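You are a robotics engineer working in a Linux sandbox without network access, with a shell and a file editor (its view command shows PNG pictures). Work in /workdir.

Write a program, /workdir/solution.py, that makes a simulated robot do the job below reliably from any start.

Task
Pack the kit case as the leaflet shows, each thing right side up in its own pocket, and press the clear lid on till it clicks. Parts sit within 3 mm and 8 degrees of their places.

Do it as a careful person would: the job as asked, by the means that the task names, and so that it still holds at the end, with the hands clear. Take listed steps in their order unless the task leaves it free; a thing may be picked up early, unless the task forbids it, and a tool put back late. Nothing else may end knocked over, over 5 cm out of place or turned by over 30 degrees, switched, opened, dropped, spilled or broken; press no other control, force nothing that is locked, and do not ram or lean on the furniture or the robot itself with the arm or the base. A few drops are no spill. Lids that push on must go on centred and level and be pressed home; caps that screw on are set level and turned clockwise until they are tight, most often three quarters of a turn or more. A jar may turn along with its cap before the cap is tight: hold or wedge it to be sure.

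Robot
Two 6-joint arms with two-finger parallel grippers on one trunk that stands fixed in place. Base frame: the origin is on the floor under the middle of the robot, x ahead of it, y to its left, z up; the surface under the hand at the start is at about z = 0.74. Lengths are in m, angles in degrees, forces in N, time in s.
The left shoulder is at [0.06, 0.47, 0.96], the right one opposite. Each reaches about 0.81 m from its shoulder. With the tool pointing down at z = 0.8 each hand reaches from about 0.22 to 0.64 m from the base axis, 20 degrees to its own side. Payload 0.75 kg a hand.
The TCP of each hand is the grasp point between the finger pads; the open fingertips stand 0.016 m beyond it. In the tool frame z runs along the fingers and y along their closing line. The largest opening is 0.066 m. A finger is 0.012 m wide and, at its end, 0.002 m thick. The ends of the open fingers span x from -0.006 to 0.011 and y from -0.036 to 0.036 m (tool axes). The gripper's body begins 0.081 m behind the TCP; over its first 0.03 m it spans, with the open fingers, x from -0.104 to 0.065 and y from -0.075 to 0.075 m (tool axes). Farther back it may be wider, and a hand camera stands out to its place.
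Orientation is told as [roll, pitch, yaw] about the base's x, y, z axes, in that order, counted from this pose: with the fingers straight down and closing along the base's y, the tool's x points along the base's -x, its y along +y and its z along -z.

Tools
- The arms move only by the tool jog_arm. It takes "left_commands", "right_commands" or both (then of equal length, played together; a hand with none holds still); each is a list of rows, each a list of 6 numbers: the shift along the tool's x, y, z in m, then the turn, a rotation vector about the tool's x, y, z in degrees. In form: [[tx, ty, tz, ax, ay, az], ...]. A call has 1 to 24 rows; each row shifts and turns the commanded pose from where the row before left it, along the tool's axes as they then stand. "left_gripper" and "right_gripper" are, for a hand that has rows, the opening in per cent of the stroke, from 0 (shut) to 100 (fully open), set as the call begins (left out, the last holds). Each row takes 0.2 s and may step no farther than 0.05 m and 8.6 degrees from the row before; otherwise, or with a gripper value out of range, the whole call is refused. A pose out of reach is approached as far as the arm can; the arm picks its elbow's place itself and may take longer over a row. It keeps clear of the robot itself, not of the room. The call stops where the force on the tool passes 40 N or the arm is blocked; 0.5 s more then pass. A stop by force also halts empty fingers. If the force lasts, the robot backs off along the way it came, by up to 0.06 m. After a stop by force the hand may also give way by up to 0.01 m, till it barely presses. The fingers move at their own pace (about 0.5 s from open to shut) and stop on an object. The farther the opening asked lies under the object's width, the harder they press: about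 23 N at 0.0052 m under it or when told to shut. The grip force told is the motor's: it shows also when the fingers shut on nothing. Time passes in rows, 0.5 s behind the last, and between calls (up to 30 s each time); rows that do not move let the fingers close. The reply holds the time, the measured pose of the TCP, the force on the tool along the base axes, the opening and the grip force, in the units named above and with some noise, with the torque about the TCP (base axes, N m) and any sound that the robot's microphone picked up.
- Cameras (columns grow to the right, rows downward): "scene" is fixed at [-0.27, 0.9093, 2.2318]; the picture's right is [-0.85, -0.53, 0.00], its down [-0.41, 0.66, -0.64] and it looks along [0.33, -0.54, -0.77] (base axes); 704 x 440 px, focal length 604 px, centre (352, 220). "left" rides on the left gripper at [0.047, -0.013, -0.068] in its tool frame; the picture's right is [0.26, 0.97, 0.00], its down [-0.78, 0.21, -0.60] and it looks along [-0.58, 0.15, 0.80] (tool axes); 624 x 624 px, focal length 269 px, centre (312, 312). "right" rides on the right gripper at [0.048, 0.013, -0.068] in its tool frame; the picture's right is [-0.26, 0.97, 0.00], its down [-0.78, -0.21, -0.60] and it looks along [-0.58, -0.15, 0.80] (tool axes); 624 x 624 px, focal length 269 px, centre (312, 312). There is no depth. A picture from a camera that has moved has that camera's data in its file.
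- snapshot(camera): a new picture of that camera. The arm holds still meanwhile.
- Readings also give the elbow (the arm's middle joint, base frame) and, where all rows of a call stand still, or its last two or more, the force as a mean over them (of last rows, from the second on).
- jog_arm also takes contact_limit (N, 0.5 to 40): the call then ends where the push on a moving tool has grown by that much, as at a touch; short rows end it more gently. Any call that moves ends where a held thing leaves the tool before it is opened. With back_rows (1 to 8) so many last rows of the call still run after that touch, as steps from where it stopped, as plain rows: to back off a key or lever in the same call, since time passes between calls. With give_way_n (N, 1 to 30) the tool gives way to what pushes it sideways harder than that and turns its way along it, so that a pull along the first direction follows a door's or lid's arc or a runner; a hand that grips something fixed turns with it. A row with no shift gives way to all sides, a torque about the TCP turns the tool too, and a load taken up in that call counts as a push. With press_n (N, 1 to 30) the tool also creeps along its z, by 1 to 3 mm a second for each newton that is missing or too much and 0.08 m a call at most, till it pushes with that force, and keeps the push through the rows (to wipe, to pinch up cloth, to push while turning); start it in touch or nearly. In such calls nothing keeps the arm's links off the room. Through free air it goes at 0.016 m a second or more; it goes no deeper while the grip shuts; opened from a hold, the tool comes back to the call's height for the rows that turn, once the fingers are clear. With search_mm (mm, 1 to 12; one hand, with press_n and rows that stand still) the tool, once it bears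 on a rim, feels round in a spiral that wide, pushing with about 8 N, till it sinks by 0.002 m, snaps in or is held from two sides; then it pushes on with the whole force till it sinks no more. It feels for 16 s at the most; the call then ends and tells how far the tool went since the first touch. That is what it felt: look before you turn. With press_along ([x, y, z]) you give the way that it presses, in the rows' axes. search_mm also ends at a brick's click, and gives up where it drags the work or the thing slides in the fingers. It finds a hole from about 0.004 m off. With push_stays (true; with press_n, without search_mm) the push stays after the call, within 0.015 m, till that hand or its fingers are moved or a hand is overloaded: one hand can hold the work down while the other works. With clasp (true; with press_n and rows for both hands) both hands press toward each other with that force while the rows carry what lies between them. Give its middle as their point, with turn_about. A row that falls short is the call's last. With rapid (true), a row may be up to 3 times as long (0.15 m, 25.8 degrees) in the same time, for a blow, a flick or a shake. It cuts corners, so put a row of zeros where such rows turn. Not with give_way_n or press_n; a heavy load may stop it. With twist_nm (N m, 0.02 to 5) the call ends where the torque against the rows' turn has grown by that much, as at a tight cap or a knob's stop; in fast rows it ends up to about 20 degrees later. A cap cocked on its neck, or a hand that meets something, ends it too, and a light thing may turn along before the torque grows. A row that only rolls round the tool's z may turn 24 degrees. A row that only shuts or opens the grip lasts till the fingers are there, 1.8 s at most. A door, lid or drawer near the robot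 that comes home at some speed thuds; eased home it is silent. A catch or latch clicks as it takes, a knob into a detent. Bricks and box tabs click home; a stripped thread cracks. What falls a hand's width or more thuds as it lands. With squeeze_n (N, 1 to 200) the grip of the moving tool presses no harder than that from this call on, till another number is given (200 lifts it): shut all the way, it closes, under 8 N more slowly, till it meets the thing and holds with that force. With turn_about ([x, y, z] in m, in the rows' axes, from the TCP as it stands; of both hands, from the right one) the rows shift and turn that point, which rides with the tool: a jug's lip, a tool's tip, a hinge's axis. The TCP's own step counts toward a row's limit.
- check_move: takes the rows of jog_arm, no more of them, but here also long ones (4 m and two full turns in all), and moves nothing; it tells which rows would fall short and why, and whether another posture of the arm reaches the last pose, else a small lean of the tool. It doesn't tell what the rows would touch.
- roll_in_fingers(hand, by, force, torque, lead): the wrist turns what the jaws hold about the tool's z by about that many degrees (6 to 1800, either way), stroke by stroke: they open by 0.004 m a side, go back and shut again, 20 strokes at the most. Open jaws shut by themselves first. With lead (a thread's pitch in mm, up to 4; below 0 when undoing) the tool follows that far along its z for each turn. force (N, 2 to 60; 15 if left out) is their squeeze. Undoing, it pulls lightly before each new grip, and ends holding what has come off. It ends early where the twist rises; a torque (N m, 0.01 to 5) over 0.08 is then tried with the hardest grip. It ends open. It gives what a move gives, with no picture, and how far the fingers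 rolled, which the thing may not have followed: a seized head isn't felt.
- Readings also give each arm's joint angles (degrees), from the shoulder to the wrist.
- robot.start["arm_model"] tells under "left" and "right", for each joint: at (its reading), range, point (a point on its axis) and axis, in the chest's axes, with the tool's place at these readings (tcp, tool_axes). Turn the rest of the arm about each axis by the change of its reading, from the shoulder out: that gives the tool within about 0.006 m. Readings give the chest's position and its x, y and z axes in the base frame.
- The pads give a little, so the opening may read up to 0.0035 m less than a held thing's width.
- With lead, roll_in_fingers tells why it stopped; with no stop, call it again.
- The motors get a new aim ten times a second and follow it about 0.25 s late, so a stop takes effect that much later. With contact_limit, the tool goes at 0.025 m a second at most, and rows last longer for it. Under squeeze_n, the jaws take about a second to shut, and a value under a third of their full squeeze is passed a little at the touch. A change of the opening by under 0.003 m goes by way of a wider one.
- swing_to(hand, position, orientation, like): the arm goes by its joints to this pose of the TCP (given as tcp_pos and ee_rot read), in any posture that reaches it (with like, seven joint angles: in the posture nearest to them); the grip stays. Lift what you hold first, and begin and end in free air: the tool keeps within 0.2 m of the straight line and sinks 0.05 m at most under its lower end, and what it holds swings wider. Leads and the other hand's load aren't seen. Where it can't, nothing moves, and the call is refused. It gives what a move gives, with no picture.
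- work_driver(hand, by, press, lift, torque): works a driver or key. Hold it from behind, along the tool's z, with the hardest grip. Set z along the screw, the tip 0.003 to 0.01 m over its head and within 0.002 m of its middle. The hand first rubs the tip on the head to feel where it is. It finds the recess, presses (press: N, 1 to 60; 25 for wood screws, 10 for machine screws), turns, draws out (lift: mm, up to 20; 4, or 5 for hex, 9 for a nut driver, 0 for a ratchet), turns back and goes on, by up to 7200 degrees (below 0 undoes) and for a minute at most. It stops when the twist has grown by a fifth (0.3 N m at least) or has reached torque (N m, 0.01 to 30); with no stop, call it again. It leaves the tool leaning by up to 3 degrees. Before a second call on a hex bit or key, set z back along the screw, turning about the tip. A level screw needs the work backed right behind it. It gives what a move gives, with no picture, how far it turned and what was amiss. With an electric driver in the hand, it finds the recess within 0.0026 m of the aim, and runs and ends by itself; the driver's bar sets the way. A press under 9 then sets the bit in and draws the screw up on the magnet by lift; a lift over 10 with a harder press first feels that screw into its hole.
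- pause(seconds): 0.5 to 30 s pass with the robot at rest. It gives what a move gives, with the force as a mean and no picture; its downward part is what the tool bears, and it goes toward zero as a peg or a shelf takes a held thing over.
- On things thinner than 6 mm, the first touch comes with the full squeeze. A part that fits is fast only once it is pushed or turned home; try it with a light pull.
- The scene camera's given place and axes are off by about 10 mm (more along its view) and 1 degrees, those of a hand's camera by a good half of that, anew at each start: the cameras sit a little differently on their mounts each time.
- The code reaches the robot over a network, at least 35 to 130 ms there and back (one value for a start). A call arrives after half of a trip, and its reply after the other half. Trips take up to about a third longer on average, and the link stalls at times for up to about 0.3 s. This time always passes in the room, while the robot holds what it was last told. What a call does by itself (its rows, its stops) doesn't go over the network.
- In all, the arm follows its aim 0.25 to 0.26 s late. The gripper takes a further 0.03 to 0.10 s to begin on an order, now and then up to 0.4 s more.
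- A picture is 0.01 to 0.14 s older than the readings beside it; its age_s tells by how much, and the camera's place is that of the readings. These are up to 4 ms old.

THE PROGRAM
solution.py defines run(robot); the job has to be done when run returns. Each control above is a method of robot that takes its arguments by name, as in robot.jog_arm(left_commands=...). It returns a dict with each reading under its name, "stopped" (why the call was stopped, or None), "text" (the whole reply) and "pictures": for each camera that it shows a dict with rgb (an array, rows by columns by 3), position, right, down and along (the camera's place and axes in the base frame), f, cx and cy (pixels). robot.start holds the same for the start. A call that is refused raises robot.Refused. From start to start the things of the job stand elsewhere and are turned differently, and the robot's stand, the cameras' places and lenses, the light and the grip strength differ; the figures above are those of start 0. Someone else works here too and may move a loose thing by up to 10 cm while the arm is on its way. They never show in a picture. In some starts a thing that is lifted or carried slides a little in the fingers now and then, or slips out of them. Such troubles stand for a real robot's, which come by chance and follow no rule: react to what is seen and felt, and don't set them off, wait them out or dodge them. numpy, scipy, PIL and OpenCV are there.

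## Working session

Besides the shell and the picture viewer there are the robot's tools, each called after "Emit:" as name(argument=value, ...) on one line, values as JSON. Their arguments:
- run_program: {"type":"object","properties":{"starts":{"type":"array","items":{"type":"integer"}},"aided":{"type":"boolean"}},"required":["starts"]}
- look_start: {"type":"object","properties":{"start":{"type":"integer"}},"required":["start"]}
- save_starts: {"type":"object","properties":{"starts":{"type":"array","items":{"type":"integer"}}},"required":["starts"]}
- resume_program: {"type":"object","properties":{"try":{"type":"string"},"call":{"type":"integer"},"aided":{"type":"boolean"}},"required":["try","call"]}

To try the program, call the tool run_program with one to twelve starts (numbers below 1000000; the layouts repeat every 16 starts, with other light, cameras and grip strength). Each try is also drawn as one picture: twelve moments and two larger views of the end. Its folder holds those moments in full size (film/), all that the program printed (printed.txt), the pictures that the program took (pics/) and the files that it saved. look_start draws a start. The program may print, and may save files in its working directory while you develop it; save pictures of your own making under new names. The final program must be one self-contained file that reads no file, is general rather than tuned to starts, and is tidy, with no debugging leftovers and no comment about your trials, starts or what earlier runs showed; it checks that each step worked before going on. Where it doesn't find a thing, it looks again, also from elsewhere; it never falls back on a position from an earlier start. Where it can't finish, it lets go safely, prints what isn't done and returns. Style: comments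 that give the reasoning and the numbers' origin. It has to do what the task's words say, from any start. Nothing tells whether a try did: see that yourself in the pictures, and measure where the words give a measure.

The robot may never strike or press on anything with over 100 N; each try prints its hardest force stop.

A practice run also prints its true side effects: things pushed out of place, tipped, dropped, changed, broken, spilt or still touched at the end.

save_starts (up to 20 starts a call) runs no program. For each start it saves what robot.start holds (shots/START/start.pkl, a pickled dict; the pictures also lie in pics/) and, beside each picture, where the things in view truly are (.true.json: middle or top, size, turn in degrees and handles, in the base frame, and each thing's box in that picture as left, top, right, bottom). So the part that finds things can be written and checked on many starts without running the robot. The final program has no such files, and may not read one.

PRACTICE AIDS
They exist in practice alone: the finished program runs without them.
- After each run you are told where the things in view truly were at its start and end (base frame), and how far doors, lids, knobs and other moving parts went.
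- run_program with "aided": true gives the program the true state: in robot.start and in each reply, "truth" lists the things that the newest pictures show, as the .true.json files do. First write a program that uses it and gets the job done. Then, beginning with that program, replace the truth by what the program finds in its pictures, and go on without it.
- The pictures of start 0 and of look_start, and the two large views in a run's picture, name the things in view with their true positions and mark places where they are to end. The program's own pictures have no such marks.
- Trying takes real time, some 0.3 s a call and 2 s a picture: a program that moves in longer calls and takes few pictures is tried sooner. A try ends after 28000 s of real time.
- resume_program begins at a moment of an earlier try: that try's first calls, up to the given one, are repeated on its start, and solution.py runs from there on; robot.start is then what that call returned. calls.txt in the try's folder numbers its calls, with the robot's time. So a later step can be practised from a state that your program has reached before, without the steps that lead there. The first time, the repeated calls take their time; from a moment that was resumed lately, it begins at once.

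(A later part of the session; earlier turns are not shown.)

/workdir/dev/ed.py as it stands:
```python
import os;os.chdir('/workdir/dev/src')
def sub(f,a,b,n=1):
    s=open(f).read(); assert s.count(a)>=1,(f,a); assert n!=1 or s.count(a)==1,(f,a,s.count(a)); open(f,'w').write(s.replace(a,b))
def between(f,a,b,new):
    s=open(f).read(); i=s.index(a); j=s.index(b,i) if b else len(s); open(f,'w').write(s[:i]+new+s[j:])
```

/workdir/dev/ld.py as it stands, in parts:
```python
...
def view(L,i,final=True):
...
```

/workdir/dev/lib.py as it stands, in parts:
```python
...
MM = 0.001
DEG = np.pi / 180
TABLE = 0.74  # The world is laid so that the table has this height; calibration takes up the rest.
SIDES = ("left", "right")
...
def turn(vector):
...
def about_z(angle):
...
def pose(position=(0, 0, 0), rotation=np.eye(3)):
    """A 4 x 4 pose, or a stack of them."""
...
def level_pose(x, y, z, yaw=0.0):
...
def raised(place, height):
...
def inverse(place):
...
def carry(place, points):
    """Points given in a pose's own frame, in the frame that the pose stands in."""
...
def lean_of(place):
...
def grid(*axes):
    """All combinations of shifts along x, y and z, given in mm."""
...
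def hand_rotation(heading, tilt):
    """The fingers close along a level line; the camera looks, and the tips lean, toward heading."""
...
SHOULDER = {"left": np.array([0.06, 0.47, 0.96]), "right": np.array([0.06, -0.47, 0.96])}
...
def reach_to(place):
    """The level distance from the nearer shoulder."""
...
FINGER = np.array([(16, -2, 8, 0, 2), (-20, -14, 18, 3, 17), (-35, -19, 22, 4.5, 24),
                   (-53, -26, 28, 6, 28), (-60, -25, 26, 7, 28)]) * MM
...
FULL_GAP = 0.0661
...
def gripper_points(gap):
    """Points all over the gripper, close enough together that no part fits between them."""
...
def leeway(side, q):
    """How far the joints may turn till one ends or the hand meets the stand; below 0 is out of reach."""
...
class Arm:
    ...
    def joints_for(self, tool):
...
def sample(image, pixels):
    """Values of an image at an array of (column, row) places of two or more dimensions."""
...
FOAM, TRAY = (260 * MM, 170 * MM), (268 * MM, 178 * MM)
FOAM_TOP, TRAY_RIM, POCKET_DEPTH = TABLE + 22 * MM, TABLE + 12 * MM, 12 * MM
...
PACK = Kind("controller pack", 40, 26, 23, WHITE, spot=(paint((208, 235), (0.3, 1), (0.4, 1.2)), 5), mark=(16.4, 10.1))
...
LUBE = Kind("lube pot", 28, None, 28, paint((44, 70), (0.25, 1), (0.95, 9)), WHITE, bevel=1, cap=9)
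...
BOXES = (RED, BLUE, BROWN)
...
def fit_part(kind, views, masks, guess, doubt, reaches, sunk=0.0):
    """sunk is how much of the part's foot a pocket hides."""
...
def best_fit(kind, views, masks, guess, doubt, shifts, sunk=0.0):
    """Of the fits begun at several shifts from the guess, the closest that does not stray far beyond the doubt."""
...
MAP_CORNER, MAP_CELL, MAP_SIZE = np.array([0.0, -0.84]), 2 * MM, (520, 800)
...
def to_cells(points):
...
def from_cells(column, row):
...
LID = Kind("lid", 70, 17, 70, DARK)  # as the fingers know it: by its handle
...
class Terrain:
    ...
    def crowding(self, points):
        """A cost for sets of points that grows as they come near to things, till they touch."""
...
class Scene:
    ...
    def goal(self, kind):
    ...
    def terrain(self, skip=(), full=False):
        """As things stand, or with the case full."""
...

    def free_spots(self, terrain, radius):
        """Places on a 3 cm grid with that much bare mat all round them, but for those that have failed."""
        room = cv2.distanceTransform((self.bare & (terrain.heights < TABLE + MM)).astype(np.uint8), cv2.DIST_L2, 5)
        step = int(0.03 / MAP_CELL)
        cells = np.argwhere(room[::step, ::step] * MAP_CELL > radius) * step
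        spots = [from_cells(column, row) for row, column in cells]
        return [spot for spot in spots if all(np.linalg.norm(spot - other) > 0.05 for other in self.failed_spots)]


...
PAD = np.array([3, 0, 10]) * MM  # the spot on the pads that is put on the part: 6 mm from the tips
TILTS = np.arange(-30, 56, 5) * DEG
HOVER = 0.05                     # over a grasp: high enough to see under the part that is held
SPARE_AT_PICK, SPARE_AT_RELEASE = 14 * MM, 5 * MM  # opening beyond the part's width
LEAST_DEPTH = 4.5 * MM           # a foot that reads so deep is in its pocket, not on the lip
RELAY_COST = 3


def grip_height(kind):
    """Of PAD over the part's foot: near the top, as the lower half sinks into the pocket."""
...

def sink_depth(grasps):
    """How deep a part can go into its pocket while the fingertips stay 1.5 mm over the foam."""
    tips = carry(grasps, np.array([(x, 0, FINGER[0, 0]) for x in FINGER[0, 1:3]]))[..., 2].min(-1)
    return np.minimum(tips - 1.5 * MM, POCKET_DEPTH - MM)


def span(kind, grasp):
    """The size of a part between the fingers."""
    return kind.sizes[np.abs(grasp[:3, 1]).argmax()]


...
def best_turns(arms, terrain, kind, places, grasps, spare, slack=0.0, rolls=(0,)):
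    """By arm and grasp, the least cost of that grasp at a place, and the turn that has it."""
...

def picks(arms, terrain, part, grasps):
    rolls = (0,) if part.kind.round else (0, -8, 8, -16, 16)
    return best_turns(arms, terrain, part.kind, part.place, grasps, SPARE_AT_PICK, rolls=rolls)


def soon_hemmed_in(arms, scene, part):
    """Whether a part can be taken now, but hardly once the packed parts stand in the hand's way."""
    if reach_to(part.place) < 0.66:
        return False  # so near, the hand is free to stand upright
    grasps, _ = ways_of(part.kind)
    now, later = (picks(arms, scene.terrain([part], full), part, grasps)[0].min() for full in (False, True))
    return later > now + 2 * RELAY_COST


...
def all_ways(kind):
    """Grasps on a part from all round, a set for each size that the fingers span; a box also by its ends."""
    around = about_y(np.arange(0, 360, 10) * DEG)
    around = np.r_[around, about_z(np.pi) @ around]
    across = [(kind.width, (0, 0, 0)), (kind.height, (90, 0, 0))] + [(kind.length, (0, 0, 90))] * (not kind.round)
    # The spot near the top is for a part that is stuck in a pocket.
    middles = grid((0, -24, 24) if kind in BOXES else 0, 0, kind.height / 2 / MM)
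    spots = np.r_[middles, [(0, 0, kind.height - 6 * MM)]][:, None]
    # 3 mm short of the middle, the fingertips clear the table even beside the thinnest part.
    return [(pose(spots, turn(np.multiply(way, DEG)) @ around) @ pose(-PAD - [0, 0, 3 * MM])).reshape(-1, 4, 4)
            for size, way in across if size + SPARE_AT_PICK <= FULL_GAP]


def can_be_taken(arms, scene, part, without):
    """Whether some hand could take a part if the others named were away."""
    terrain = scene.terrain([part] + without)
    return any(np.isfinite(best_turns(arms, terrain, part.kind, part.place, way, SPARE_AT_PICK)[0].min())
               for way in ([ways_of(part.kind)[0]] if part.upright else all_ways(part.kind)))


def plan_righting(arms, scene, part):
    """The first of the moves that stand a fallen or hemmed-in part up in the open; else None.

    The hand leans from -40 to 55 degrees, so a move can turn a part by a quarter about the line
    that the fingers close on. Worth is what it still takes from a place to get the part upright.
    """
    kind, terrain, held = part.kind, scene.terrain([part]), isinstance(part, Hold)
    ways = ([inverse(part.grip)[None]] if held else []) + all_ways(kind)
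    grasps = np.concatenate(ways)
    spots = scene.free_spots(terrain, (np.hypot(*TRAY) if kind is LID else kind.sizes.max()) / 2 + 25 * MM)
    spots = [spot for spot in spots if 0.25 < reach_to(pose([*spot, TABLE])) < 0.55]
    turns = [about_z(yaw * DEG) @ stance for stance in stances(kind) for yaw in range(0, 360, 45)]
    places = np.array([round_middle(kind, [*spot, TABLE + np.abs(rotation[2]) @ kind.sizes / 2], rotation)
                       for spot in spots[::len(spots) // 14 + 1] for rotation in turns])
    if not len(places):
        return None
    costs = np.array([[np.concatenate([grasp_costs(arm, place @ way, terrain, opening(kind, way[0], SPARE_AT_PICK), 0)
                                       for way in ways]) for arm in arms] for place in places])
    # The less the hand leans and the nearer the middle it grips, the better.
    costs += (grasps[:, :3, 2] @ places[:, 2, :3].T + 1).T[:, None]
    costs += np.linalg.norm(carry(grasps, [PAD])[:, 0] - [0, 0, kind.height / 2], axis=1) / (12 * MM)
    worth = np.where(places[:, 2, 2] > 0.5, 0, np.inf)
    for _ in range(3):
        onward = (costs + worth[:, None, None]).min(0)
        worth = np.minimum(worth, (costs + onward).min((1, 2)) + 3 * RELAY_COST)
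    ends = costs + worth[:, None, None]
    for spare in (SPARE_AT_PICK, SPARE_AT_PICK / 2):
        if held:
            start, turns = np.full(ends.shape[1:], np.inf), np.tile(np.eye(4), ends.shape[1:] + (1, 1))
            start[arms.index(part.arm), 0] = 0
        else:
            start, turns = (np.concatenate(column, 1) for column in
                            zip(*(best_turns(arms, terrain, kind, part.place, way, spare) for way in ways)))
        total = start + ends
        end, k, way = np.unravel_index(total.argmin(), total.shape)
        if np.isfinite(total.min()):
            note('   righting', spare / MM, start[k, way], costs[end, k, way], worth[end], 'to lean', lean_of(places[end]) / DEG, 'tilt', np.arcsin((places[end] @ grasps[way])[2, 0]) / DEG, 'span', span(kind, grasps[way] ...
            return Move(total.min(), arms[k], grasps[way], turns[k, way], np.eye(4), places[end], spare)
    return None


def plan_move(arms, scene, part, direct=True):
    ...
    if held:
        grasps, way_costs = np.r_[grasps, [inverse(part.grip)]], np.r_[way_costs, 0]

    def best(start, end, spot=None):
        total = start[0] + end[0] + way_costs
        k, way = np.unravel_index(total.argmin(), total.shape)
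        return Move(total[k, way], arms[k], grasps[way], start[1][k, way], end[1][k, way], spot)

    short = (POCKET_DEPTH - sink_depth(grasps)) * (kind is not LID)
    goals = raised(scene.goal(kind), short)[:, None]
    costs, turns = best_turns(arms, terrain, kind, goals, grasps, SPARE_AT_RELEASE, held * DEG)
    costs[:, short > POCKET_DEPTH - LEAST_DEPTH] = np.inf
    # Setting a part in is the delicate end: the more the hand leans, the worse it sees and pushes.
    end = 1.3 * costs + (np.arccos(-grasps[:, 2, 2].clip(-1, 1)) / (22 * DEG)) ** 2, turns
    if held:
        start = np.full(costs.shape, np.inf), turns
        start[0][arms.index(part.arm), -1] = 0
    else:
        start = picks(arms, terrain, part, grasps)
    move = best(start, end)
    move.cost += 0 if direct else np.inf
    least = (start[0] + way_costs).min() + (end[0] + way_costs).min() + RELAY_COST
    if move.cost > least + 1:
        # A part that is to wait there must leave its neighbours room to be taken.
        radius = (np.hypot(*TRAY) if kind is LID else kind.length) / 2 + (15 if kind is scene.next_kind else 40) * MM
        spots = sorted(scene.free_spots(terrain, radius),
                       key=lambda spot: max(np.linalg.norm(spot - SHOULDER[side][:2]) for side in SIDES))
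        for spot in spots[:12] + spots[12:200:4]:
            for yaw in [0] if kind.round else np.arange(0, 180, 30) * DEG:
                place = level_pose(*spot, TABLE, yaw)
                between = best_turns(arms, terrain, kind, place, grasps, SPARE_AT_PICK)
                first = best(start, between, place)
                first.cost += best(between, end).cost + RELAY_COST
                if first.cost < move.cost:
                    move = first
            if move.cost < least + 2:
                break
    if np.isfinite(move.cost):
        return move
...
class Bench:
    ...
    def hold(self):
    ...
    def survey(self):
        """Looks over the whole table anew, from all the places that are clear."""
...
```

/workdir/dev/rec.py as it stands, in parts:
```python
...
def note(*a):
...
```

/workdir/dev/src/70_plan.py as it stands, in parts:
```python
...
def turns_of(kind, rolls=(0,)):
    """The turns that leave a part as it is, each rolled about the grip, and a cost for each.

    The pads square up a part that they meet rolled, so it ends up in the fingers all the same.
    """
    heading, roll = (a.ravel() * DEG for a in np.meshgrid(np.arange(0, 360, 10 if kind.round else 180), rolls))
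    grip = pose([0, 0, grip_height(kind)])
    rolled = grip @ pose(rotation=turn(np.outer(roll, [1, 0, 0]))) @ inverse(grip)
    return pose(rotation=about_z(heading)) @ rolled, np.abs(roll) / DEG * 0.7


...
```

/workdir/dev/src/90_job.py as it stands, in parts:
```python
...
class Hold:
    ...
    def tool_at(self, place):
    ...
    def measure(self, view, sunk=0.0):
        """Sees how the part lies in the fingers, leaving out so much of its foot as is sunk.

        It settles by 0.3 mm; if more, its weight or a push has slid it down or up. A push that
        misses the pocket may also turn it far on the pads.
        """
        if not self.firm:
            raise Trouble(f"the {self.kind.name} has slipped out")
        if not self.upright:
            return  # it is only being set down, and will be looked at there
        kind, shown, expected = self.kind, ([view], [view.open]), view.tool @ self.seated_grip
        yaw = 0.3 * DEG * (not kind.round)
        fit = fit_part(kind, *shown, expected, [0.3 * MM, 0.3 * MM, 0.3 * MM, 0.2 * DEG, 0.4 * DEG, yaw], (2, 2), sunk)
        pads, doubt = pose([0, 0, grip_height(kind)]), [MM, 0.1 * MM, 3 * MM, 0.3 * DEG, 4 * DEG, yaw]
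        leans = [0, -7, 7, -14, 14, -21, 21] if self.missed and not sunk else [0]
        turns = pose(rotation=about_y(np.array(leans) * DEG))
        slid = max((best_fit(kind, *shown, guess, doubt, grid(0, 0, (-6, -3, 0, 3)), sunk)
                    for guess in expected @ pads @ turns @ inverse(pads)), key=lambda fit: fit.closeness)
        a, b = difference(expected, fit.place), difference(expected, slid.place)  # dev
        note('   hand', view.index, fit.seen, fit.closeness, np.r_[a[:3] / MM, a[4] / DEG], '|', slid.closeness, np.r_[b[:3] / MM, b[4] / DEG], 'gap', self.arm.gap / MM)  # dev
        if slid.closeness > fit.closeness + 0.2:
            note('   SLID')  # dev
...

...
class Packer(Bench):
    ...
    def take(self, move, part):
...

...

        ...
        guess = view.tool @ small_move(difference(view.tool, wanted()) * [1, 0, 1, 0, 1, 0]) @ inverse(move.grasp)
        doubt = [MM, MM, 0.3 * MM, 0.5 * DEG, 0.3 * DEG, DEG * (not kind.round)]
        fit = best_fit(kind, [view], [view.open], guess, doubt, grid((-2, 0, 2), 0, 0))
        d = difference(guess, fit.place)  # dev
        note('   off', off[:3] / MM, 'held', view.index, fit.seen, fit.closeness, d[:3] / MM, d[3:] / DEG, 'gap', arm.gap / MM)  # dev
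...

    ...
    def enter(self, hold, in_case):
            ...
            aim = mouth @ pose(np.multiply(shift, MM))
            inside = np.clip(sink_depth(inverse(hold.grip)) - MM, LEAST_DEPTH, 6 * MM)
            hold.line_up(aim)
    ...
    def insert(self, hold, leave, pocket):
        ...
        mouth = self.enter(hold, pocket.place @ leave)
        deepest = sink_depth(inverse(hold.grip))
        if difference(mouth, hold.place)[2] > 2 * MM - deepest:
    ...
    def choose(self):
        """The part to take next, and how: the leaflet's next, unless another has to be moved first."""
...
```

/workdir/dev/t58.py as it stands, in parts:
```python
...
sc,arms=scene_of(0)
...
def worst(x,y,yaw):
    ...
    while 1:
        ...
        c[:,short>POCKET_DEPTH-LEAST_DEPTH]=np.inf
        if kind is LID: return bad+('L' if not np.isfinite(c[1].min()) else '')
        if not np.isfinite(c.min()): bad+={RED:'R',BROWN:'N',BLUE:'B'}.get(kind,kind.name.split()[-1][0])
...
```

View /tmp/a.png

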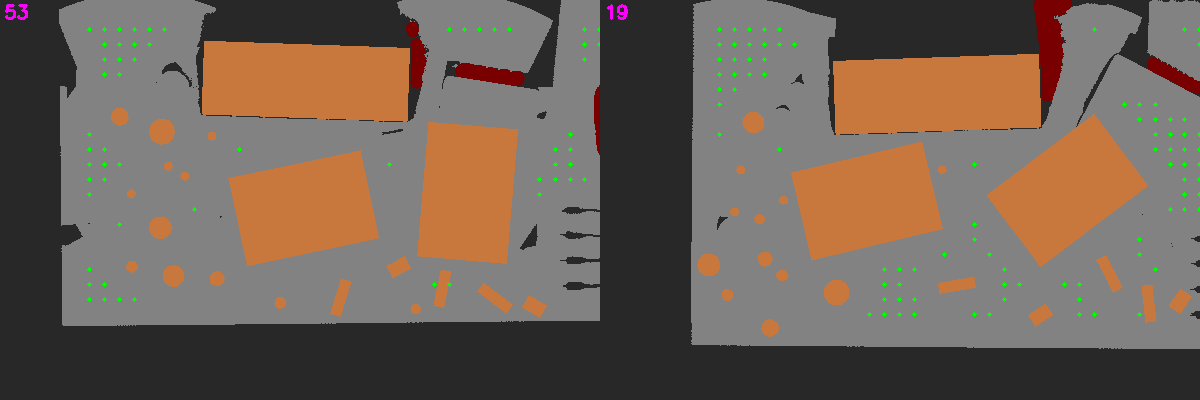

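```bash
cd /workdir && python - <<'EOF'
import sys;sys.path.insert(0,'/workdir/dev')
from ed import *
between('60_scene.py','    def free_spots(self',None,'''    def free_places(self, terrain, length, width, yaws=(0.0,)):
        """Where a strip with round ends lies all on bare mat: by spots on a 3 cm grid, the places at those yaws."""
        room = cv2.distanceTransform((self.bare & (terrain.heights < TABLE + MM)).astype(np.uint8), cv2.DIST_L2, 5)
        axis, step = np.outer(np.linspace(-0.5, 0.5, 5), [length - width, 0, 0]), int(0.03 / MAP_CELL)
        found = []
        for row, column in np.argwhere(room[::step, ::step] * MAP_CELL > width / 2) * step:
            spot = from_cells(column, row)
            places = pose([*spot, TABLE], about_z(yaws))
            fine = sample(room, to_cells(carry(places, axis))).min(1) * MAP_CELL > width / 2
            if fine.any() and all(np.linalg.norm(spot - other) > 0.05 for other in self.failed_spots):
                found.append(places[fine])
        return found


''')
sub('70_plan.py','''    spots = scene.free_spots(terrain, (np.hypot(*TRAY) if kind is LID else kind.sizes.max()) / 2 + 25 * MM)
    spots = [spot for spot in spots if 0.25 < reach_to(pose([*spot, TABLE])) < 0.55]
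''','''    size = (np.hypot(*TRAY) if kind is LID else kind.sizes.max()) + 50 * MM
    spots = [place[:2, 3] for place, in scene.free_places(terrain, size, size) if 0.25 < reach_to(place) < 0.55]
''')
sub('70_plan.py','''        radius = (np.hypot(*TRAY) if kind is LID else kind.length) / 2 + (15 if kind is scene.next_kind else 40) * MM
        spots = sorted(scene.free_spots(terrain, radius),
                       key=lambda spot: max(np.linalg.norm(spot - SHOULDER[side][:2]) for side in SIDES))
        for spot in spots[:12] + spots[12:200:4]:
            for yaw in [0] if kind.round else np.arange(0, 180, 30) * DEG:
                place = level_pose(*spot, TABLE, yaw)
                between''','''        margin = (15 if kind is scene.next_kind else 40) * MM
        sizes = np.full(2, np.hypot(*TRAY)) if kind is LID else kind.sizes[:2]
        spots = scene.free_places(terrain, *sizes + 2 * margin, np.arange(0, 1 if kind.round else 180, 30) * DEG)
        spots.sort(key=lambda places: max(np.linalg.norm(places[0, :2, 3] - SHOULDER[side][:2]) for side in SIDES))
        for places in spots[:12] + spots[12:200:4]:
            for place in places:
                between''')
between('70_plan.py','def sink_depth(grasps):','def span(kind','''def sink_depth(kind, grasps):
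    """How deep a part can go into its pocket while the fingertips stay 1.5 mm over the foam."""
    tips = [(x, side * (kind.width + SPARE_AT_RELEASE) / 2, FINGER[0, 0]) for x in FINGER[0, 1:3] for side in (-1, 1)]
    return np.minimum(carry(grasps, tips)[..., 2].min(-1) - 1.5 * MM, POCKET_DEPTH - MM)


''')
sub('70_plan.py','''def soon_hemmed_in(''','''def placings(arms, terrain, kind, goal, grasps, slack):
    """By arm and grasp, the least cost of setting a part in with that grasp, and the turn that has it.

    A block can lean only along its length in the fingers. Where that does not reach, it goes in
    rolled and drops level: its play allows for 8 degrees, which bring the wrist 28 mm nearer.
    """
    costs, turns = [], []
    for roll in (0,) if kind.round or kind is LID else (0, -4, 4, -8, 8):
        rolled = pose(rotation=turn([roll * DEG, 0, 0]))
        short = (POCKET_DEPTH - sink_depth(kind, rolled @ grasps)) * (kind is not LID)
        goals = raised(goal, short)[:, None]
        cost, leave = best_turns(arms, terrain, kind, goals, rolled @ grasps, SPARE_AT_RELEASE, slack)
        costs.append(np.where(short > POCKET_DEPTH - LEAST_DEPTH, np.inf, cost + ROLL_COST * abs(roll)))
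        turns.append(leave @ rolled)
    # Setting a part in is the delicate end: the more the hand leans, the worse it sees and pushes.
    lean = np.arccos(-grasps[:, 2, 2].clip(-1, 1))
    return 1.3 * np.min(costs, 0) + (lean / (22 * DEG)) ** 2, np.choose(np.argmin(costs, 0)[..., None, None], turns)


def soon_hemmed_in(''')
between('70_plan.py','    short = (POCKET_DEPTH - sink_depth(grasps))','    if held:\n        start = np.full(costs.shape','''    end = placings(arms, terrain, kind, scene.goal(kind), grasps, held * DEG)
''')
sub('70_plan.py','start = np.full(costs.shape, np.inf), turns','start = np.full(end[0].shape, np.inf), end[1]')
sub('70_plan.py','RELAY_COST = 3\n','RELAY_COST, ROLL_COST = 3, 1.5     # of a stop on the way, and of each degree that a part goes in rolled\n')
sub('90_job.py','sink_depth(inverse(hold.grip)) - MM','sink_depth(kind, hold.tool_at(in_case)) - MM')
sub('90_job.py','deepest = sink_depth(inverse(hold.grip))','deepest = sink_depth(kind, hold.tool_at(leave))')
EOF
sed -n 1,14p dev/src/70_plan.py; cat dev/src/*.py > dev/lib.py; cd dev; python - <<'EOF'
import re
s=open('t58.py').read()
a=s.index('        short=');b=s.index('        if kind is LID: return')
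s=s[:a]+"        c,t=placings(arms,T,kind,sc.goal(kind),grasps,0);k,w=np.unravel_index(c.argmin(),c.shape);roll=round(lean_of(t[k,w])/DEG)\n        if roll and np.isfinite(c.min()):bad+=str(roll)\n"+s[b:]
open('t58.py','w').write(s)
EOF
export OMP_NUM_THREADS=1 OPENBLAS_NUM_THREADS=1
(timeout 560 python t58.py -90  > /tmp/s1.txt 2>&1 &) ; timeout 560 python t58.py 0  > /tmp/s2.txt 2>&1; sleep 8; paste /tmp/s1.txt /tmp/s2.txt | expand -t 52
```

```text
# ---------------------------------------------------------------- choosing a grasp
# Far places are reached only with the fingers leaning outward. A part keeps the lean that it was
# taken with, so one lean has to suit both ends; where none does, it is set down on the way.

PAD = np.array([3, 0, 10]) * MM  # the spot on the pads that is put on the part: 6 mm from the tips
TILTS = np.arange(-30, 56, 5) * DEG
HOVER = 0.05                     # over a grasp: high enough to see under the part that is held
SPARE_AT_PICK, SPARE_AT_RELEASE = 14 * MM, 5 * MM  # opening beyond the part's width
LEAST_DEPTH = 4.5 * MM           # a foot that reads so deep is in its pocket, not on the lip
RELAY_COST, ROLL_COST = 3, 1.5     # of a stop on the way, and of each degree that a part goes in rolled


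yaw -99 (-0.2, -0.12, -0.08, -0.04, 0, 0.04)        yaw -9 (-0.2, -0.12, -0.08, -0.04, 0, 0.04)
   0.4 .     .     .     .     .     .                 0.4 .     .     .     .     .     .    
   0.47 .     .     .     .     .     .                0.47 .     .     .     .     .     4    
   0.49 .     .     .     .     .     .                0.49 .     .     .     .     4     pL   
   0.52 .     .     .     R     8     44               0.52 .     .     8     8     p     ppL  
yaw -90 (-0.2, -0.12, -0.08, -0.04, 0, 0.04)        yaw 0 (-0.2, -0.12, -0.08, -0.04, 0, 0.04)
   0.4 .     .     .     .     .     .                 0.4 .     .     .     .     .     .    
   0.47 .     .     .     .     .     .                0.47 .     .     .     .     8     .    
   0.49 .     .     .     .     .     .                0.49 .     .     .     8     p     8    
   0.52 .     .     8     .     8     .                0.52 .     8     p     p4    pp    p4   
yaw -81 (-0.2, -0.12, -0.08, -0.04, 0, 0.04)        yaw 9 (-0.2, -0.12, -0.08, -0.04, 0, 0.04)
   0.4 .     .     .     .     .     .                 0.4 .     .     .     .     .     .    
   0.47 .     .     .     .     .     .                0.47 .     .     4     4     .     .    
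   0.49 .     .     .     .     .     .                0.49 .     4     p     p     4     .    
   0.52 .     .     4     84    8     BL               0.52 4     p     p8    4pp   p     8    
```

```bash
cd /workdir && python - <<'EOF'
import sys;sys.path.insert(0,'/workdir/dev')
from ed import *
between('70_plan.py','def sink_depth(kind, grasps):','def picks(','''def span(kind, grasps):
    """The size of a part between the fingers."""
    return kind.sizes[np.abs(grasps[..., :3, 1]).argmax(-1)]


def opening(kind, grasps, spare):
    return np.minimum(span(kind, grasps) + spare, FULL_GAP)


def pad_order(grasp):
    """Sorts three shifts and three turns, as for a part held by its width, for one held by this grasp."""
    return [1, 0, 2, 4, 3, 5] if abs(grasp[0, 1]) > 0.7 else [0, 1, 2, 3, 4, 5]


def sink_depth(kind, grasps):
    """How deep a part can go into its pocket while the fingertips stay 1.5 mm over the foam."""
    tips = [(x, side * (kind.width + SPARE_AT_RELEASE) / 2, FINGER[0, 0]) for x in FINGER[0, 1:3] for side in (-1, 1)]
    return np.minimum(carry(grasps, tips)[..., 2].min(-1) - 1.5 * MM, POCKET_DEPTH - MM)


def ways_of(kind):
    """The ways to hold a part, each the tool's pose in its frame, and a cost for each.

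    If need be, a box is taken off its middle, nearer by, and a pack by its ends.
    """
    ways = [(0, 0, 0)] + [(-15 * MM, 0, 1)] * (kind in BOXES) + [(0, 90 * DEG, 2)] * (kind is PACK)
    shift, heading, cost = np.repeat(ways, len(TILTS), 0).T
    tilt = np.tile(TILTS, len(ways))
    grasps = pose(np.outer(shift, [1, 0, 0]) + [0, 0, grip_height(kind)], hand_rotation(heading, tilt)) @ pose(-PAD)
    return grasps, cost + (tilt / (45 * DEG)) ** 2


def turns_of(kind, grasps, rolls):
    """By grasp, the turns that leave a part as it is, each rolled about the grip; and a cost for each.

    The pads square up a part that they meet rolled, so it ends up in the fingers all the same.
    """
    heading, roll = (a.ravel() * DEG for a in np.meshgrid(np.arange(0, 360, 10 if kind.round else 180), rolls))
    grip, along_pads = pose([0, 0, grip_height(kind)]), np.cross(grasps[:, :3, 1], [0, 0, 1])
    rolled = grip @ pose(rotation=turn(along_pads[:, None] * roll[:, None])) @ inverse(grip)
    return pose(rotation=about_z(heading)) @ rolled, np.abs(roll) / DEG * 0.7


def grasp_costs(arm, tools, terrain, gaps, slack):
    """How awkward each of the tool poses is; infinite where out of reach or in something's way."""
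    costs = np.full(tools.shape[:-2], np.inf)
    fine = tools[..., 2, 2] < -0.5  # leaning farther, the housing meets the table
    q = arm.joints_for(tools[fine])
    room = np.minimum(leeway(arm.side, q), leeway(arm.side, arm.joints_for(raised(tools[fine], HOVER)))) + slack
    fine[fine], q, room = room > 0, q[room > 0], room[room > 0]
    # A hand that looks outward has its camera on the free side and its wrist far from any end.
    costs[fine] = 3 / (1 + room / (2 * DEG)) ** 1.5 + 0.2 * q[:, 5] ** 2 + 0.5 * q[:, 3] ** 2 + (35 * DEG / q[:, 2]) ** 4
    for gap in np.unique(gaps):
        costs[fine & (gaps == gap)] += terrain.crowding(carry(tools[fine & (gaps == gap)], gripper_points(gap)))
    return costs


def best_turns(arms, terrain, kind, places, grasps, spare, slack=0.0, rolls=(0,)):
    """By arm and grasp, the least cost of that grasp at a place, and the turn that has it."""
    turns, turn_costs = turns_of(kind, grasps, rolls)
    tools, gaps = places @ turns @ grasps[:, None], opening(kind, grasps[:, None], spare)
    costs = turn_costs + np.array([grasp_costs(arm, tools, terrain, gaps, slack) for arm in arms])
    return costs.min(2), turns[np.arange(len(grasps)), costs.argmin(2)]


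''')
sub('70_plan.py','''    """Grasps on a part from all round, a set for each size that the fingers span; a box also by its ends."""''','''    """Grasps on a part from all round, across each of its sizes that the fingers can span."""''')
sub('70_plan.py','''    return [(pose(spots, turn(np.multiply(way, DEG)) @ around) @ pose(-PAD - [0, 0, 3 * MM])).reshape(-1, 4, 4)
            for size, way in across if size + SPARE_AT_PICK <= FULL_GAP]
''','''    return np.reshape([pose(spots, turn(np.multiply(way, DEG)) @ around) @ pose(-PAD - [0, 0, 3 * MM])
                       for size, way in across if size + SPARE_AT_PICK <= FULL_GAP], (-1, 4, 4))
''')
sub('70_plan.py','''    terrain = scene.terrain([part] + without)
    return any(np.isfinite(best_turns(arms, terrain, part.kind, part.place, way, SPARE_AT_PICK)[0].min())
               for way in ([ways_of(part.kind)[0]] if part.upright else all_ways(part.kind)))
''','''    terrain, grasps = scene.terrain([part] + without), ways_of(part.kind)[0] if part.upright else all_ways(part.kind)
    return np.isfinite(best_turns(arms, terrain, part.kind, part.place, grasps, SPARE_AT_PICK)[0].min())
''')
sub('70_plan.py','''    ways = ([inverse(part.grip)[None]] if held else []) + all_ways(kind)
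    grasps = np.concatenate(ways)
''','''    grasps = np.r_[[inverse(part.grip)], all_ways(kind)] if held else all_ways(kind)
''')
sub('70_plan.py','''    costs = np.array([[np.concatenate([grasp_costs(arm, place @ way, terrain, opening(kind, way[0], SPARE_AT_PICK), 0)
                                       for way in ways]) for arm in arms] for place in places])
''','''    gaps = opening(kind, grasps, SPARE_AT_PICK)
    costs = np.array([[grasp_costs(arm, place @ grasps, terrain, gaps, 0) for arm in arms] for place in places])
''')
sub('70_plan.py','''            start, turns = (np.concatenate(column, 1) for column in
                            zip(*(best_turns(arms, terrain, kind, part.place, way, spare) for way in ways)))
''','''            start, turns = best_turns(arms, terrain, kind, part.place, grasps, spare)
''')
sub('70_plan.py','RELAY_COST, ROLL_COST = 3, 1.5     # of','RELAY_COST, ROLL_COST = 3, 1.5   # of')
sub('70_plan.py','''    A block can lean only along its length in the fingers. Where that does not reach, it goes in
    rolled''','''    The hand can lean only along a block's sides. Where that does not reach, the block goes in
    rolled''')
sub('90_job.py','''        doubt = [MM, MM, 0.3 * MM, 0.5 * DEG, 0.3 * DEG, DEG * (not kind.round)]
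        fit = best_fit(kind, [view], [view.open], guess, doubt, grid((-2, 0, 2), 0, 0))
''','''        doubt, order = np.r_[MM, MM, 0.3 * MM, 0.5 * DEG, 0.3 * DEG, DEG * (not kind.round)], pad_order(move.grasp)
        fit = best_fit(kind, [view], [view.open], guess, doubt[order], grid((-2, 0, 2), 0, 0)[:, order[:3]])
''')
between('90_job.py','        yaw = 0.3 * DEG * (not kind.round)\n','        slid = max(','''        yaw, order = 0.3 * DEG * (not kind.round), pad_order(inverse(self.grip))
        fit = fit_part(kind, *shown, expected, np.r_[[0.3 * MM] * 3, 0.2 * DEG, 0.4 * DEG, yaw][order], (2, 2), sunk)
        pads, doubt = pose([0, 0, grip_height(kind)]), np.r_[MM, 0.1 * MM, 3 * MM, 0.3 * DEG, 4 * DEG, yaw][order]
        leans = [0, -7, 7, -14, 14, -21, 21] if self.missed and not sunk else [0]
        turns = pose(rotation=turn(np.outer(leans, [0, DEG, 0])[:, order[:3]]))
''')
EOF
cat dev/src/*.py > dev/lib.py; cd dev; export OMP_NUM_THREADS=1 OPENBLAS_NUM_THREADS=1
(timeout 560 python t50.py  > /tmp/s1.txt 2>&1 &) ; timeout 560 python t58.py 0  > /tmp/s2.txt 2>&1; sleep 20; cat /tmp/s2.txt /tmp/s1.txt
```

```text
yaw -9 (-0.2, -0.12, -0.08, -0.04, 0, 0.04)
   0.4 .     .     .     .     .     .    
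   0.47 .     .     .     .     .     .    
   0.49 .     .     .     .     4     L    
   0.52 .     .     8     8     p     pL   
yaw 0 (-0.2, -0.12, -0.08, -0.04, 0, 0.04)
   0.4 .     .     .     .     .     .    
   0.47 .     .     .     .     8     .    
   0.49 .     .     .     .     p     .    
   0.52 .     .     .     p     pp    p    
yaw 9 (-0.2, -0.12, -0.08, -0.04, 0, 0.04)
   0.4 .     .     .     .     .     .    
   0.47 .     .     .     .     .     .    
   0.49 .     .     .     .     4     .    
   0.52 .     .     .     4p    p     8    
0  RED:l25/4 BRO:r5/1 BLU:r-10/1 tin:r25/3 sea:l15/1 bal:l5/0 pac:r-10/1 pac:r-15/3 pot:l-20/5> pot:r-5/1 via:l30/4 kno:l15/2 kno:l30/4 leg:l0/0 leg:r0/1 leg:l0/1 leg:l-15/3 lid:r0/0 t5
1  RED:r-15/6> RED:l-5/1 BRO:r-25/4 BLU:r-15/3 tin:r20/2 sea:l0/0 bal:l0/0 pac:r0/1 pac:r-5/2 pot:l-15/4 via:l10/1 kno:l-5/2 kno:l-15/2 leg:l0/0 leg:l0/0 leg:l0/0 leg:l0/0 lid:r15/1 t5
2  RED:r15/3 BRO:r0/1 BLU:r0/1 tin:l30/4 sea:l20/6> sea:r15/2 bal:l15/7> bal:r25/3 pac:r0/1 pac:r0/2 pot:l5/1 via:l10/1 kno:l15/1 kno:l10/3 leg:l35/5 leg:r30/4 leg:l25/4 leg:l-25/4 lid:r5/1 t4
3  RED:r0/0 BRO:r10/1 BLU:r-25/5 tin:l0/4> tin:r10/1 sea:l5/4> sea:r5/1 bal:l30/4 pac:r20/5 pac:r10/3 pot:r30/3 via:l25/5> via:r5/1 kno:l5/4> kno:r10/1 kno:l50/8> kno:r5/1 leg:l5/4> leg:r0/0 leg:l5/4> leg:r0/1 leg:l20/4> leg:r0/1 leg:l40/6> leg:r0/1 lid:r0/1 t10
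4  RED:r0/1 BRO:r-15/3 BLU:r0/11> BLU:r35/8 tin:l30/4 sea:l20/2 bal:l10/1 pac:r-20/3 pac:r10/3 pot:l40/7> pot:r10/1 via:l0/4> via:r5/1 kno:r-5/2 kno:l-10/5> kno:r-5/1 leg:r20/3 leg:l30/5 leg:l30/4 leg:l25/3 lid:r5/1 t6
5  RED:r5/1 BRO:r0/1 BLU:r-5/1 tin:l0/4> tin:r0/1 sea:l5/4> sea:r5/1 bal:r10/2 pac:r-5/1 pac:r-5/2 pot:r0/0 via:r15/1 kno:r20/2 kno:r25/3 leg:r20/3 leg:r15/2 leg:l25/6> leg:r10/1 leg:l35/7> leg:r5/1 lid:r0/1 t6
6  RED:r-15/8> RED:l25/4 BRO:r-20/3 BLU:r5/2 tin:l-5/4> tin:r10/1 sea:l15/2 bal:l10/1 pac:r0/1 pac:r0/3 pot:r0/0 via:l10/4> via:r0/1 kno:l20/3 kno:l40/9 leg:r5/1 leg:r5/1 leg:l5/1 leg:l25/3 lid:r5/1 t6
7  RED:r-5/1 BRO:r5/1 BLU:r-20/4 tin:l20/2 sea:l15/2 bal:l15/2 pac:r-15/3 pac:r5/3 pot:r30/3 via:l-5/4> via:r5/1 kno:l-5/4> kno:r5/1 kno:l-5/4> kno:r5/1 leg:r-5/2 leg:r-15/2 leg:r30/5 leg:l25/5 lid:r0/1 t6
8  RED:l25/3 BRO:r-25/6 BLU:r15/9 tin:l35/5 sea:l10/1 bal:l10/1 pac:r0/1 pac:r0/2 pot:l0/4> pot:r0/0 via:l0/4> via:r0/1 kno:l15/2 kno:l25/4 leg:l5/1 leg:l15/2 leg:l0/1 leg:l35/6 lid:r10/1 t5
9  RED:r-5/5> RED:l-5/2 BRO:r25/4 BLU:r10/9 tin:r20/2 sea:l0/0 bal:l15/1 pac:r5/1 pac:r-5/2 pot:l10/1 via:l5/1 kno:l5/1 kno:l-10/2 leg:l0/0 leg:l0/1 leg:l-10/1 leg:l-25/3 lid:r15/2 t4
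10  RED:r-20/4 BRO:r0/1 BLU:r0/1 tin:r20/2 sea:l20/2 bal:l10/1 pac:r0/1 pac:r-5/2 pot:l-20/5> pot:r-5/1 via:r5/1 kno:r20/2 kno:l35/5 leg:l5/0 leg:l10/1 leg:l10/2 leg:l15/3 lid:r0/1 t4
```

```bash
cd /workdir && python - <<'EOF'
import sys;sys.path.insert(0,'/workdir/dev')
from ed import *
sub('70_plan.py','''    tips = [(x, side * (kind.width + SPARE_AT_RELEASE) / 2, FINGER[0, 0]) for x in FINGER[0, 1:3] for side in (-1, 1)]
    return np.minimum(carry(grasps, tips)[..., 2].min(-1) - 1.5 * MM, POCKET_DEPTH - MM)
''','''    tips = carry(grasps, [(x, 0, FINGER[0, 0]) for x in FINGER[0, 1:3]])[..., 2].min(-1)
    lower = np.abs(grasps[..., 2, 1]) * opening(kind, grasps, SPARE_AT_RELEASE) / 2  # one tip is, if the hand is rolled
    return np.minimum(tips - lower - 1.5 * MM, POCKET_DEPTH - MM)
''')
sub('70_plan.py','''        rolled = pose(rotation=turn([roll * DEG, 0, 0]))
''','''        rolled = pose(rotation=turn(along_pads(grasps) * roll * DEG))
''')
sub('70_plan.py','''        turns.append(leave @ rolled)''','''        turns.append(leave @ rolled)''')
sub('70_plan.py','''    grip, along_pads = pose([0, 0, grip_height(kind)]), np.cross(grasps[:, :3, 1], [0, 0, 1])
    rolled = grip @ pose(rotation=turn(along_pads[:, None] * roll[:, None])) @ inverse(grip)
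''','''    grip = pose([0, 0, grip_height(kind)])
    rolled = grip @ pose(rotation=turn(along_pads(grasps)[:, None] * roll[:, None])) @ inverse(grip)
''')
sub('70_plan.py','''def pad_order(grasp):''','''def along_pads(grasps):
    """The part's level axis that runs along the pads."""
    return np.cross(grasps[..., :3, 1], [0, 0, 1])


def pad_order(grasp):''')
sub('70_plan.py','''    costs[fine] = 3 / (1 + room / (2 * DEG)) ** 1.5 + 0.2 * q[:, 5] ** 2 + 0.5 * q[:, 3] ** 2 + (35 * DEG / q[:, 2]) ** 4
''','''    costs[fine] = (0.2 * q[:, 5] ** 2 + 0.5 * q[:, 3] ** 2 + (35 * DEG / q[:, 2]) ** 4
                   + 3 / (1 + room / (2 * DEG)) ** 1.5)
''')
EOF
cat dev/e8.py; cat dev/sum.py; cat > dev/e14.py <<'EOF'


# force rolled insertion and stop after the packs
ROLL_COST = -0.6
_advance = Packer.advance
def _adv(self):
    if self.scene.next_kind is LUBE:
        self.survey(); note('END', [p.filled for p in self.scene.case.pockets[:8]]); self.scene.closed = True; return
    _advance(self)
Packer.advance = _adv
_insert = Packer.insert
def _ins(self, hold, leave, pocket):
    note('   ROLL', hold.kind.name, round(lean_of(leave) / DEG), 'span', hold.span / MM)
    _insert(self, hold, leave, pocket)
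Packer.insert = _ins
EOF
sh dev/mk.sh dev/rec.py dev/e14.py dev/e8.py
```

```text
def run(robot):
    global STATE
    snap, last = robot.snapshot, {}
    class R:
        def __getattr__(s, k): return getattr(robot, k)
        def snapshot(s, **k): r = snap(**k); last['truth'] = r.get('truth'); return r
    try:
        p = Packer(R()); sc = p.scene
        def STATE():
            f = sys._getframe(2); d = dict(case=sc.case.place, filled=[k.filled for k in sc.case.pockets], loose=[(k.kind.name, k.place) for k in sc.loose], lid=sc.lid and sc.lid.place, truth=last.get('truth'))
            L = f.f_locals
            if p.hold: d['hold'] = (p.hold.kind.name, p.hold.grip)
            if 'part' in L: d['part'] = (L['part'].kind.name, L['part'].place)
            if 'mouth' in L: d['mouth'] = L['mouth']
            LOG['errors'] = {s: a.errors for s, a in p.arms.items()}; LOG['mat'] = {s: a.mat_colour for s, a in p.arms.items()}; LOG['leaflet'] = sc.leaflet
            if not sc.loose and not any(d['filled']): LOG['case'] = sc.case.place
            return d
        LOG['truth'] = robot.start.get('truth')
        p.pack(); p.rest(); note('DONE', p.arms['left'].reply['time'], p.arms['right'].reply['time'])
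    except Exception as e: note(traceback.format_exc()); print('exception', e)
    dump()
import sys,glob,re
for f in sorted(glob.glob(f'/workdir/runs/{int(sys.argv[1]):03d}_start*/notes.txt')):
    T=open(f).read().split('\n');s=re.findall(r'start(\d+)',f)[0]
    att=' '.join('%s%s'%tuple(l.split()[-3:-1]) for l in T if 'ATTEMPT' in l).replace('0-1','.')
    chk=[float(l.split()[3]) for l in T if l.startswith('   check')]
    print(s,'L%d'%(int(s)%16),'DONE' if any(l.startswith('DONE') for l in T) else 'FAILED','att',att,'| chk %.2f'%min(chk+[9]),'slid',sum('SLID' in l for l in T),'relay',sum('relay' in l for l in T),'press',[l.split()[1] for l in T if l.startswith('   press')])
    for i,l in enumerate(T):
        if re.search(r'TROUBLE|STOP|ANCHOR|Error|pocket |stock \[\(',l): print('     ',i+1,l.strip()[:170])
```

Emit:
run_program(starts=[80,83,84,88], aided=true)

```text
start 80: the program ran to its end; ended at 438 s after 296 calls; force stops 0; side effects: none; picture: runs/032_start80/film.png
truly, at the start (base frame, m): kit case middle [0.418, -0.07, 0.751], turned -90.0 degrees; red switch box middle [0.285, -0.137, 0.751], turned 79.0 degrees; brown switch box middle [0.3, -0.511, 0.751], turned 139.0 degrees; blue switch box middle [0.258, -0.433, 0.751], turned -18.0 degrees; white controller pack middle [0.253, -0.218, 0.751], turned 99.0 degrees; white controller pack middle [0.248, -0.316, 0.751], turned 14.0 degrees; purple ball middle [0.453, 0.298, 0.757], turned 108.0 degrees; black ball seat middle [0.568, 0.12, 0.751], turned -10.0 degrees; cable tin middle [0.559, -0.037, 0.752], turned 7.0 degrees; tenting leg middle [0.356, -0.234, 0.757], turned -35.0 degrees; tenting leg middle [0.264, 0.192, 0.757], turned 30.0 degrees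; tenting leg middle [0.377, 0.355, 0.757], turned 27.0 degrees; tenting leg middle [0.324, 0.31, 0.757], turned -21.0 degrees; brass knob middle [0.579, 0.031, 0.751], turned 140.0 degrees; brass knob middle [0.398, 0.262, 0.751], turned -60.0 degrees; screw vial middle [0.463, 0.148, 0.76], turned 14.0 degrees
truly, at the end (base frame, m): kit case middle [0.417, -0.07, 0.751], turned -90.0 degrees; red switch box middle [0.478, 0.014, 0.761], turned 90.0 degrees; brown switch box middle [0.478, -0.07, 0.761], turned -90.0 degrees; blue switch box middle [0.475, -0.155, 0.768], turned 90.0 degrees; white controller pack middle [0.418, -0.132, 0.761], turned 89.0 degrees; white controller pack middle [0.417, -0.175, 0.761], turned 90.0 degrees; purple ball middle [0.418, 0.032, 0.767], turned 68.0 degrees; black ball seat middle [0.417, -0.018, 0.761], turned -25.0 degrees; cable tin middle [0.417, -0.077, 0.762], turned 28.0 degrees; tenting leg middle [0.356, -0.234, 0.757], turned -35.0 degrees; tenting leg middle [0.264, 0.192, 0.757], turned 30.0 degrees; tenting leg middle [0.377, 0.355, 0.757], turned 27.0 degrees; tenting leg middle [0.324, 0.31, 0.757], turned -21.0 degrees; brass knob middle [0.579, 0.031, 0.751], turned 140.0 degrees; brass knob middle [0.398, 0.262, 0.751], turned -60.0 degrees; screw vial middle [0.463, 0.148, 0.76], turned 14.0 degrees

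start 83: the program ran to its end; ended at 477 s after 314 calls; force stops 0; side effects: none; picture: runs/032_start83/film.png
truly, at the start (base frame, m): kit case middle [0.487, -0.122, 0.751], turned 1.0 degrees; red switch box middle [0.454, -0.398, 0.751], turned -10.0 degrees; brown switch box middle [0.432, -0.509, 0.751], turned -14.0 degrees; blue switch box middle [0.445, -0.455, 0.751], turned 11.0 degrees; white controller pack middle [0.41, -0.309, 0.751], turned -45.0 degrees; white controller pack middle [0.353, -0.272, 0.751], turned 0.0 degrees; purple ball middle [0.676, 0.296, 0.757], turned -69.0 degrees; black ball seat middle [0.422, 0.216, 0.751], turned -112.0 degrees; cable tin middle [0.388, 0.328, 0.752], turned -99.0 degrees; tenting leg middle [0.492, 0.265, 0.757], turned 68.0 degrees; tenting leg middle [0.572, 0.143, 0.757], turned 151.0 degrees; tenting leg middle [0.651, 0.101, 0.757], turned -158.0 degrees; tenting leg middle [0.366, 0.136, 0.757], turned -156.0 degrees; brass knob middle [0.485, 0.196, 0.751], turned -115.0 degrees; brass knob middle [0.747, 0.228, 0.751], turned 42.0 degrees; screw vial middle [0.651, 0.16, 0.76], turned 62.0 degrees
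truly, at the end (base frame, m): kit case middle [0.487, -0.122, 0.751], turned 1.0 degrees; red switch box middle [0.402, -0.063, 0.761], turned 1.0 degrees; brown switch box middle [0.486, -0.062, 0.761], turned 1.0 degrees; blue switch box middle [0.572, -0.06, 0.761], turned -179.0 degrees; white controller pack middle [0.591, -0.121, 0.761], turned 1.0 degrees; white controller pack middle [0.55, -0.121, 0.761], turned 2.0 degrees; purple ball middle [0.385, -0.123, 0.767], turned -109.0 degrees; black ball seat middle [0.434, -0.123, 0.761], turned -162.0 degrees; cable tin middle [0.493, -0.121, 0.762], turned -153.0 degrees; tenting leg middle [0.492, 0.265, 0.757], turned 68.0 degrees; tenting leg middle [0.572, 0.143, 0.757], turned 151.0 degrees; tenting leg middle [0.651, 0.101, 0.757], turned -158.0 degrees; tenting leg middle [0.366, 0.136, 0.757], turned -156.0 degrees; brass knob middle [0.485, 0.196, 0.751], turned -115.0 degrees; brass knob middle [0.747, 0.228, 0.751], turned 42.0 degrees; screw vial middle [0.651, 0.16, 0.76], turned 62.0 degrees

start 84: the program ran to its end; ended at 902 s after 541 calls; force stops 0; side effects: none; picture: runs/032_start84/film.png
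truly, at the start (base frame, m): kit case middle [0.454, -0.071, 0.751], turned -8.0 degrees; red switch box middle [0.319, -0.236, 0.751], turned 177.0 degrees; brown switch box middle [0.384, -0.501, 0.751], turned 113.0 degrees; blue switch box middle [0.514, -0.257, 0.751], turned 24.0 degrees; white controller pack middle [0.293, -0.31, 0.751], turned 6.0 degrees; white controller pack middle [0.372, -0.364, 0.751], turned 70.0 degrees; purple ball middle [0.379, 0.235, 0.757], turned -154.0 degrees; black ball seat middle [0.644, 0.241, 0.751], turned 76.0 degrees; cable tin middle [0.424, 0.335, 0.752], turned 119.0 degrees; tenting leg middle [0.484, 0.079, 0.757], turned 50.0 degrees; tenting leg middle [0.371, 0.109, 0.757], turned 160.0 degrees; tenting leg middle [0.561, 0.399, 0.757], turned 100.0 degrees; tenting leg middle [0.575, 0.218, 0.757], turned 127.0 degrees; brass knob middle [0.256, 0.025, 0.751], turned -97.0 degrees; brass knob middle [0.345, 0.181, 0.751], turned 95.0 degrees; screw vial middle [0.327, 0.271, 0.76], turned -83.0 degrees
truly, at the end (base frame, m): kit case middle [0.453, -0.07, 0.751], turned -8.0 degrees; red switch box middle [0.378, 0.001, 0.761], turned 172.0 degrees; brown switch box middle [0.462, -0.011, 0.761], turned -8.0 degrees; purple ball middle [0.353, -0.056, 0.767], turned -143.0 degrees; black ball seat middle [0.402, -0.063, 0.761], turned 58.0 degrees; cable tin middle [0.459, -0.071, 0.762], turned 169.0 degrees; tenting leg middle [0.484, 0.079, 0.757], turned 50.0 degrees; tenting leg middle [0.371, 0.109, 0.757], turned 160.0 degrees; tenting leg middle [0.561, 0.399, 0.757], turned 100.0 degrees; tenting leg middle [0.575, 0.218, 0.757], turned 127.0 degrees; brass knob middle [0.256, 0.025,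 0.751], turned -97.0 degrees; brass knob middle [0.345, 0.181, 0.751], turned 95.0 degrees; screw vial middle [0.327, 0.271, 0.76], turned -83.0 degrees; lube pot middle [0.703, 0.21, 0.754], turned -17.0 degrees; clear lid middle [0.619, -0.446, 0.775], turned 152.0 degrees; green plug middle [0.318, -0.599, 0.746], turned -2.0 degrees
Taking stock again, because the controller pack is not as it was.
Taking stock again, because the right arm stopped in row 11 (right hand): the arm was blocked (arm near the robot's body); the commanded pose is now the measured one.

start 88: the program ran to its end; ended at 524 s after 356 calls; force stops 0; side effects: none; picture: runs/032_start88/film.png
truly, at the start (base frame, m): kit case middle [0.475, -0.044, 0.751], turned -88.0 degrees; red switch box middle [0.311, -0.128, 0.751], turned -72.0 degrees; brown switch box middle [0.354, -0.477, 0.751], turned 12.0 degrees; blue switch box middle [0.606, -0.178, 0.751], turned 99.0 degrees; white controller pack middle [0.42, -0.223, 0.751], turned 18.0 degrees; white controller pack middle [0.34, -0.333, 0.751], turned 56.0 degrees; purple ball middle [0.565, 0.162, 0.757], turned 53.0 degrees; black ball seat middle [0.451, 0.383, 0.751], turned -177.0 degrees; cable tin middle [0.723, 0.245, 0.752], turned 124.0 degrees; tenting leg middle [0.616, 0.211, 0.757], turned 130.0 degrees; tenting leg middle [0.5, 0.325, 0.757], turned 110.0 degrees; tenting leg middle [0.604, 0.031, 0.757], turned 34.0 degrees; tenting leg middle [0.288, 0.305, 0.757], turned -160.0 degrees; brass knob middle [0.388, 0.296, 0.751], turned 109.0 degrees; brass knob middle [0.492, 0.274, 0.751], turned -162.0 degrees; screw vial middle [0.442, 0.265, 0.76], turned -132.0 degrees
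truly, at the end (base frame, m): kit case middle [0.473, -0.045, 0.751], turned -88.0 degrees; red switch box middle [0.531, 0.041, 0.761], turned -88.0 degrees; brown switch box middle [0.534, -0.042, 0.761], turned -88.0 degrees; blue switch box middle [0.535, -0.129, 0.761], turned 91.0 degrees; white controller pack middle [0.476, -0.149, 0.761], turned -88.0 degrees; white controller pack middle [0.474, -0.106, 0.761], turned 92.0 degrees; purple ball middle [0.469, 0.058, 0.767], turned 16.0 degrees; black ball seat middle [0.471, 0.008, 0.761], turned 115.0 degrees; cable tin middle [0.474, -0.051, 0.762], turned 98.0 degrees; tenting leg middle [0.616, 0.211, 0.757], turned 130.0 degrees; tenting leg middle [0.5, 0.325, 0.757], turned 110.0 degrees; tenting leg middle [0.604, 0.031, 0.757], turned 34.0 degrees; tenting leg middle [0.288, 0.305, 0.757], turned -160.0 degrees; brass knob middle [0.388, 0.296, 0.751], turned 109.0 degrees; brass knob middle [0.492, 0.274, 0.751], turned -162.0 degrees; screw vial middle [0.442, 0.265, 0.76], turned -132.0 degrees
Taking stock again, because the red switch box is not as it was.
```

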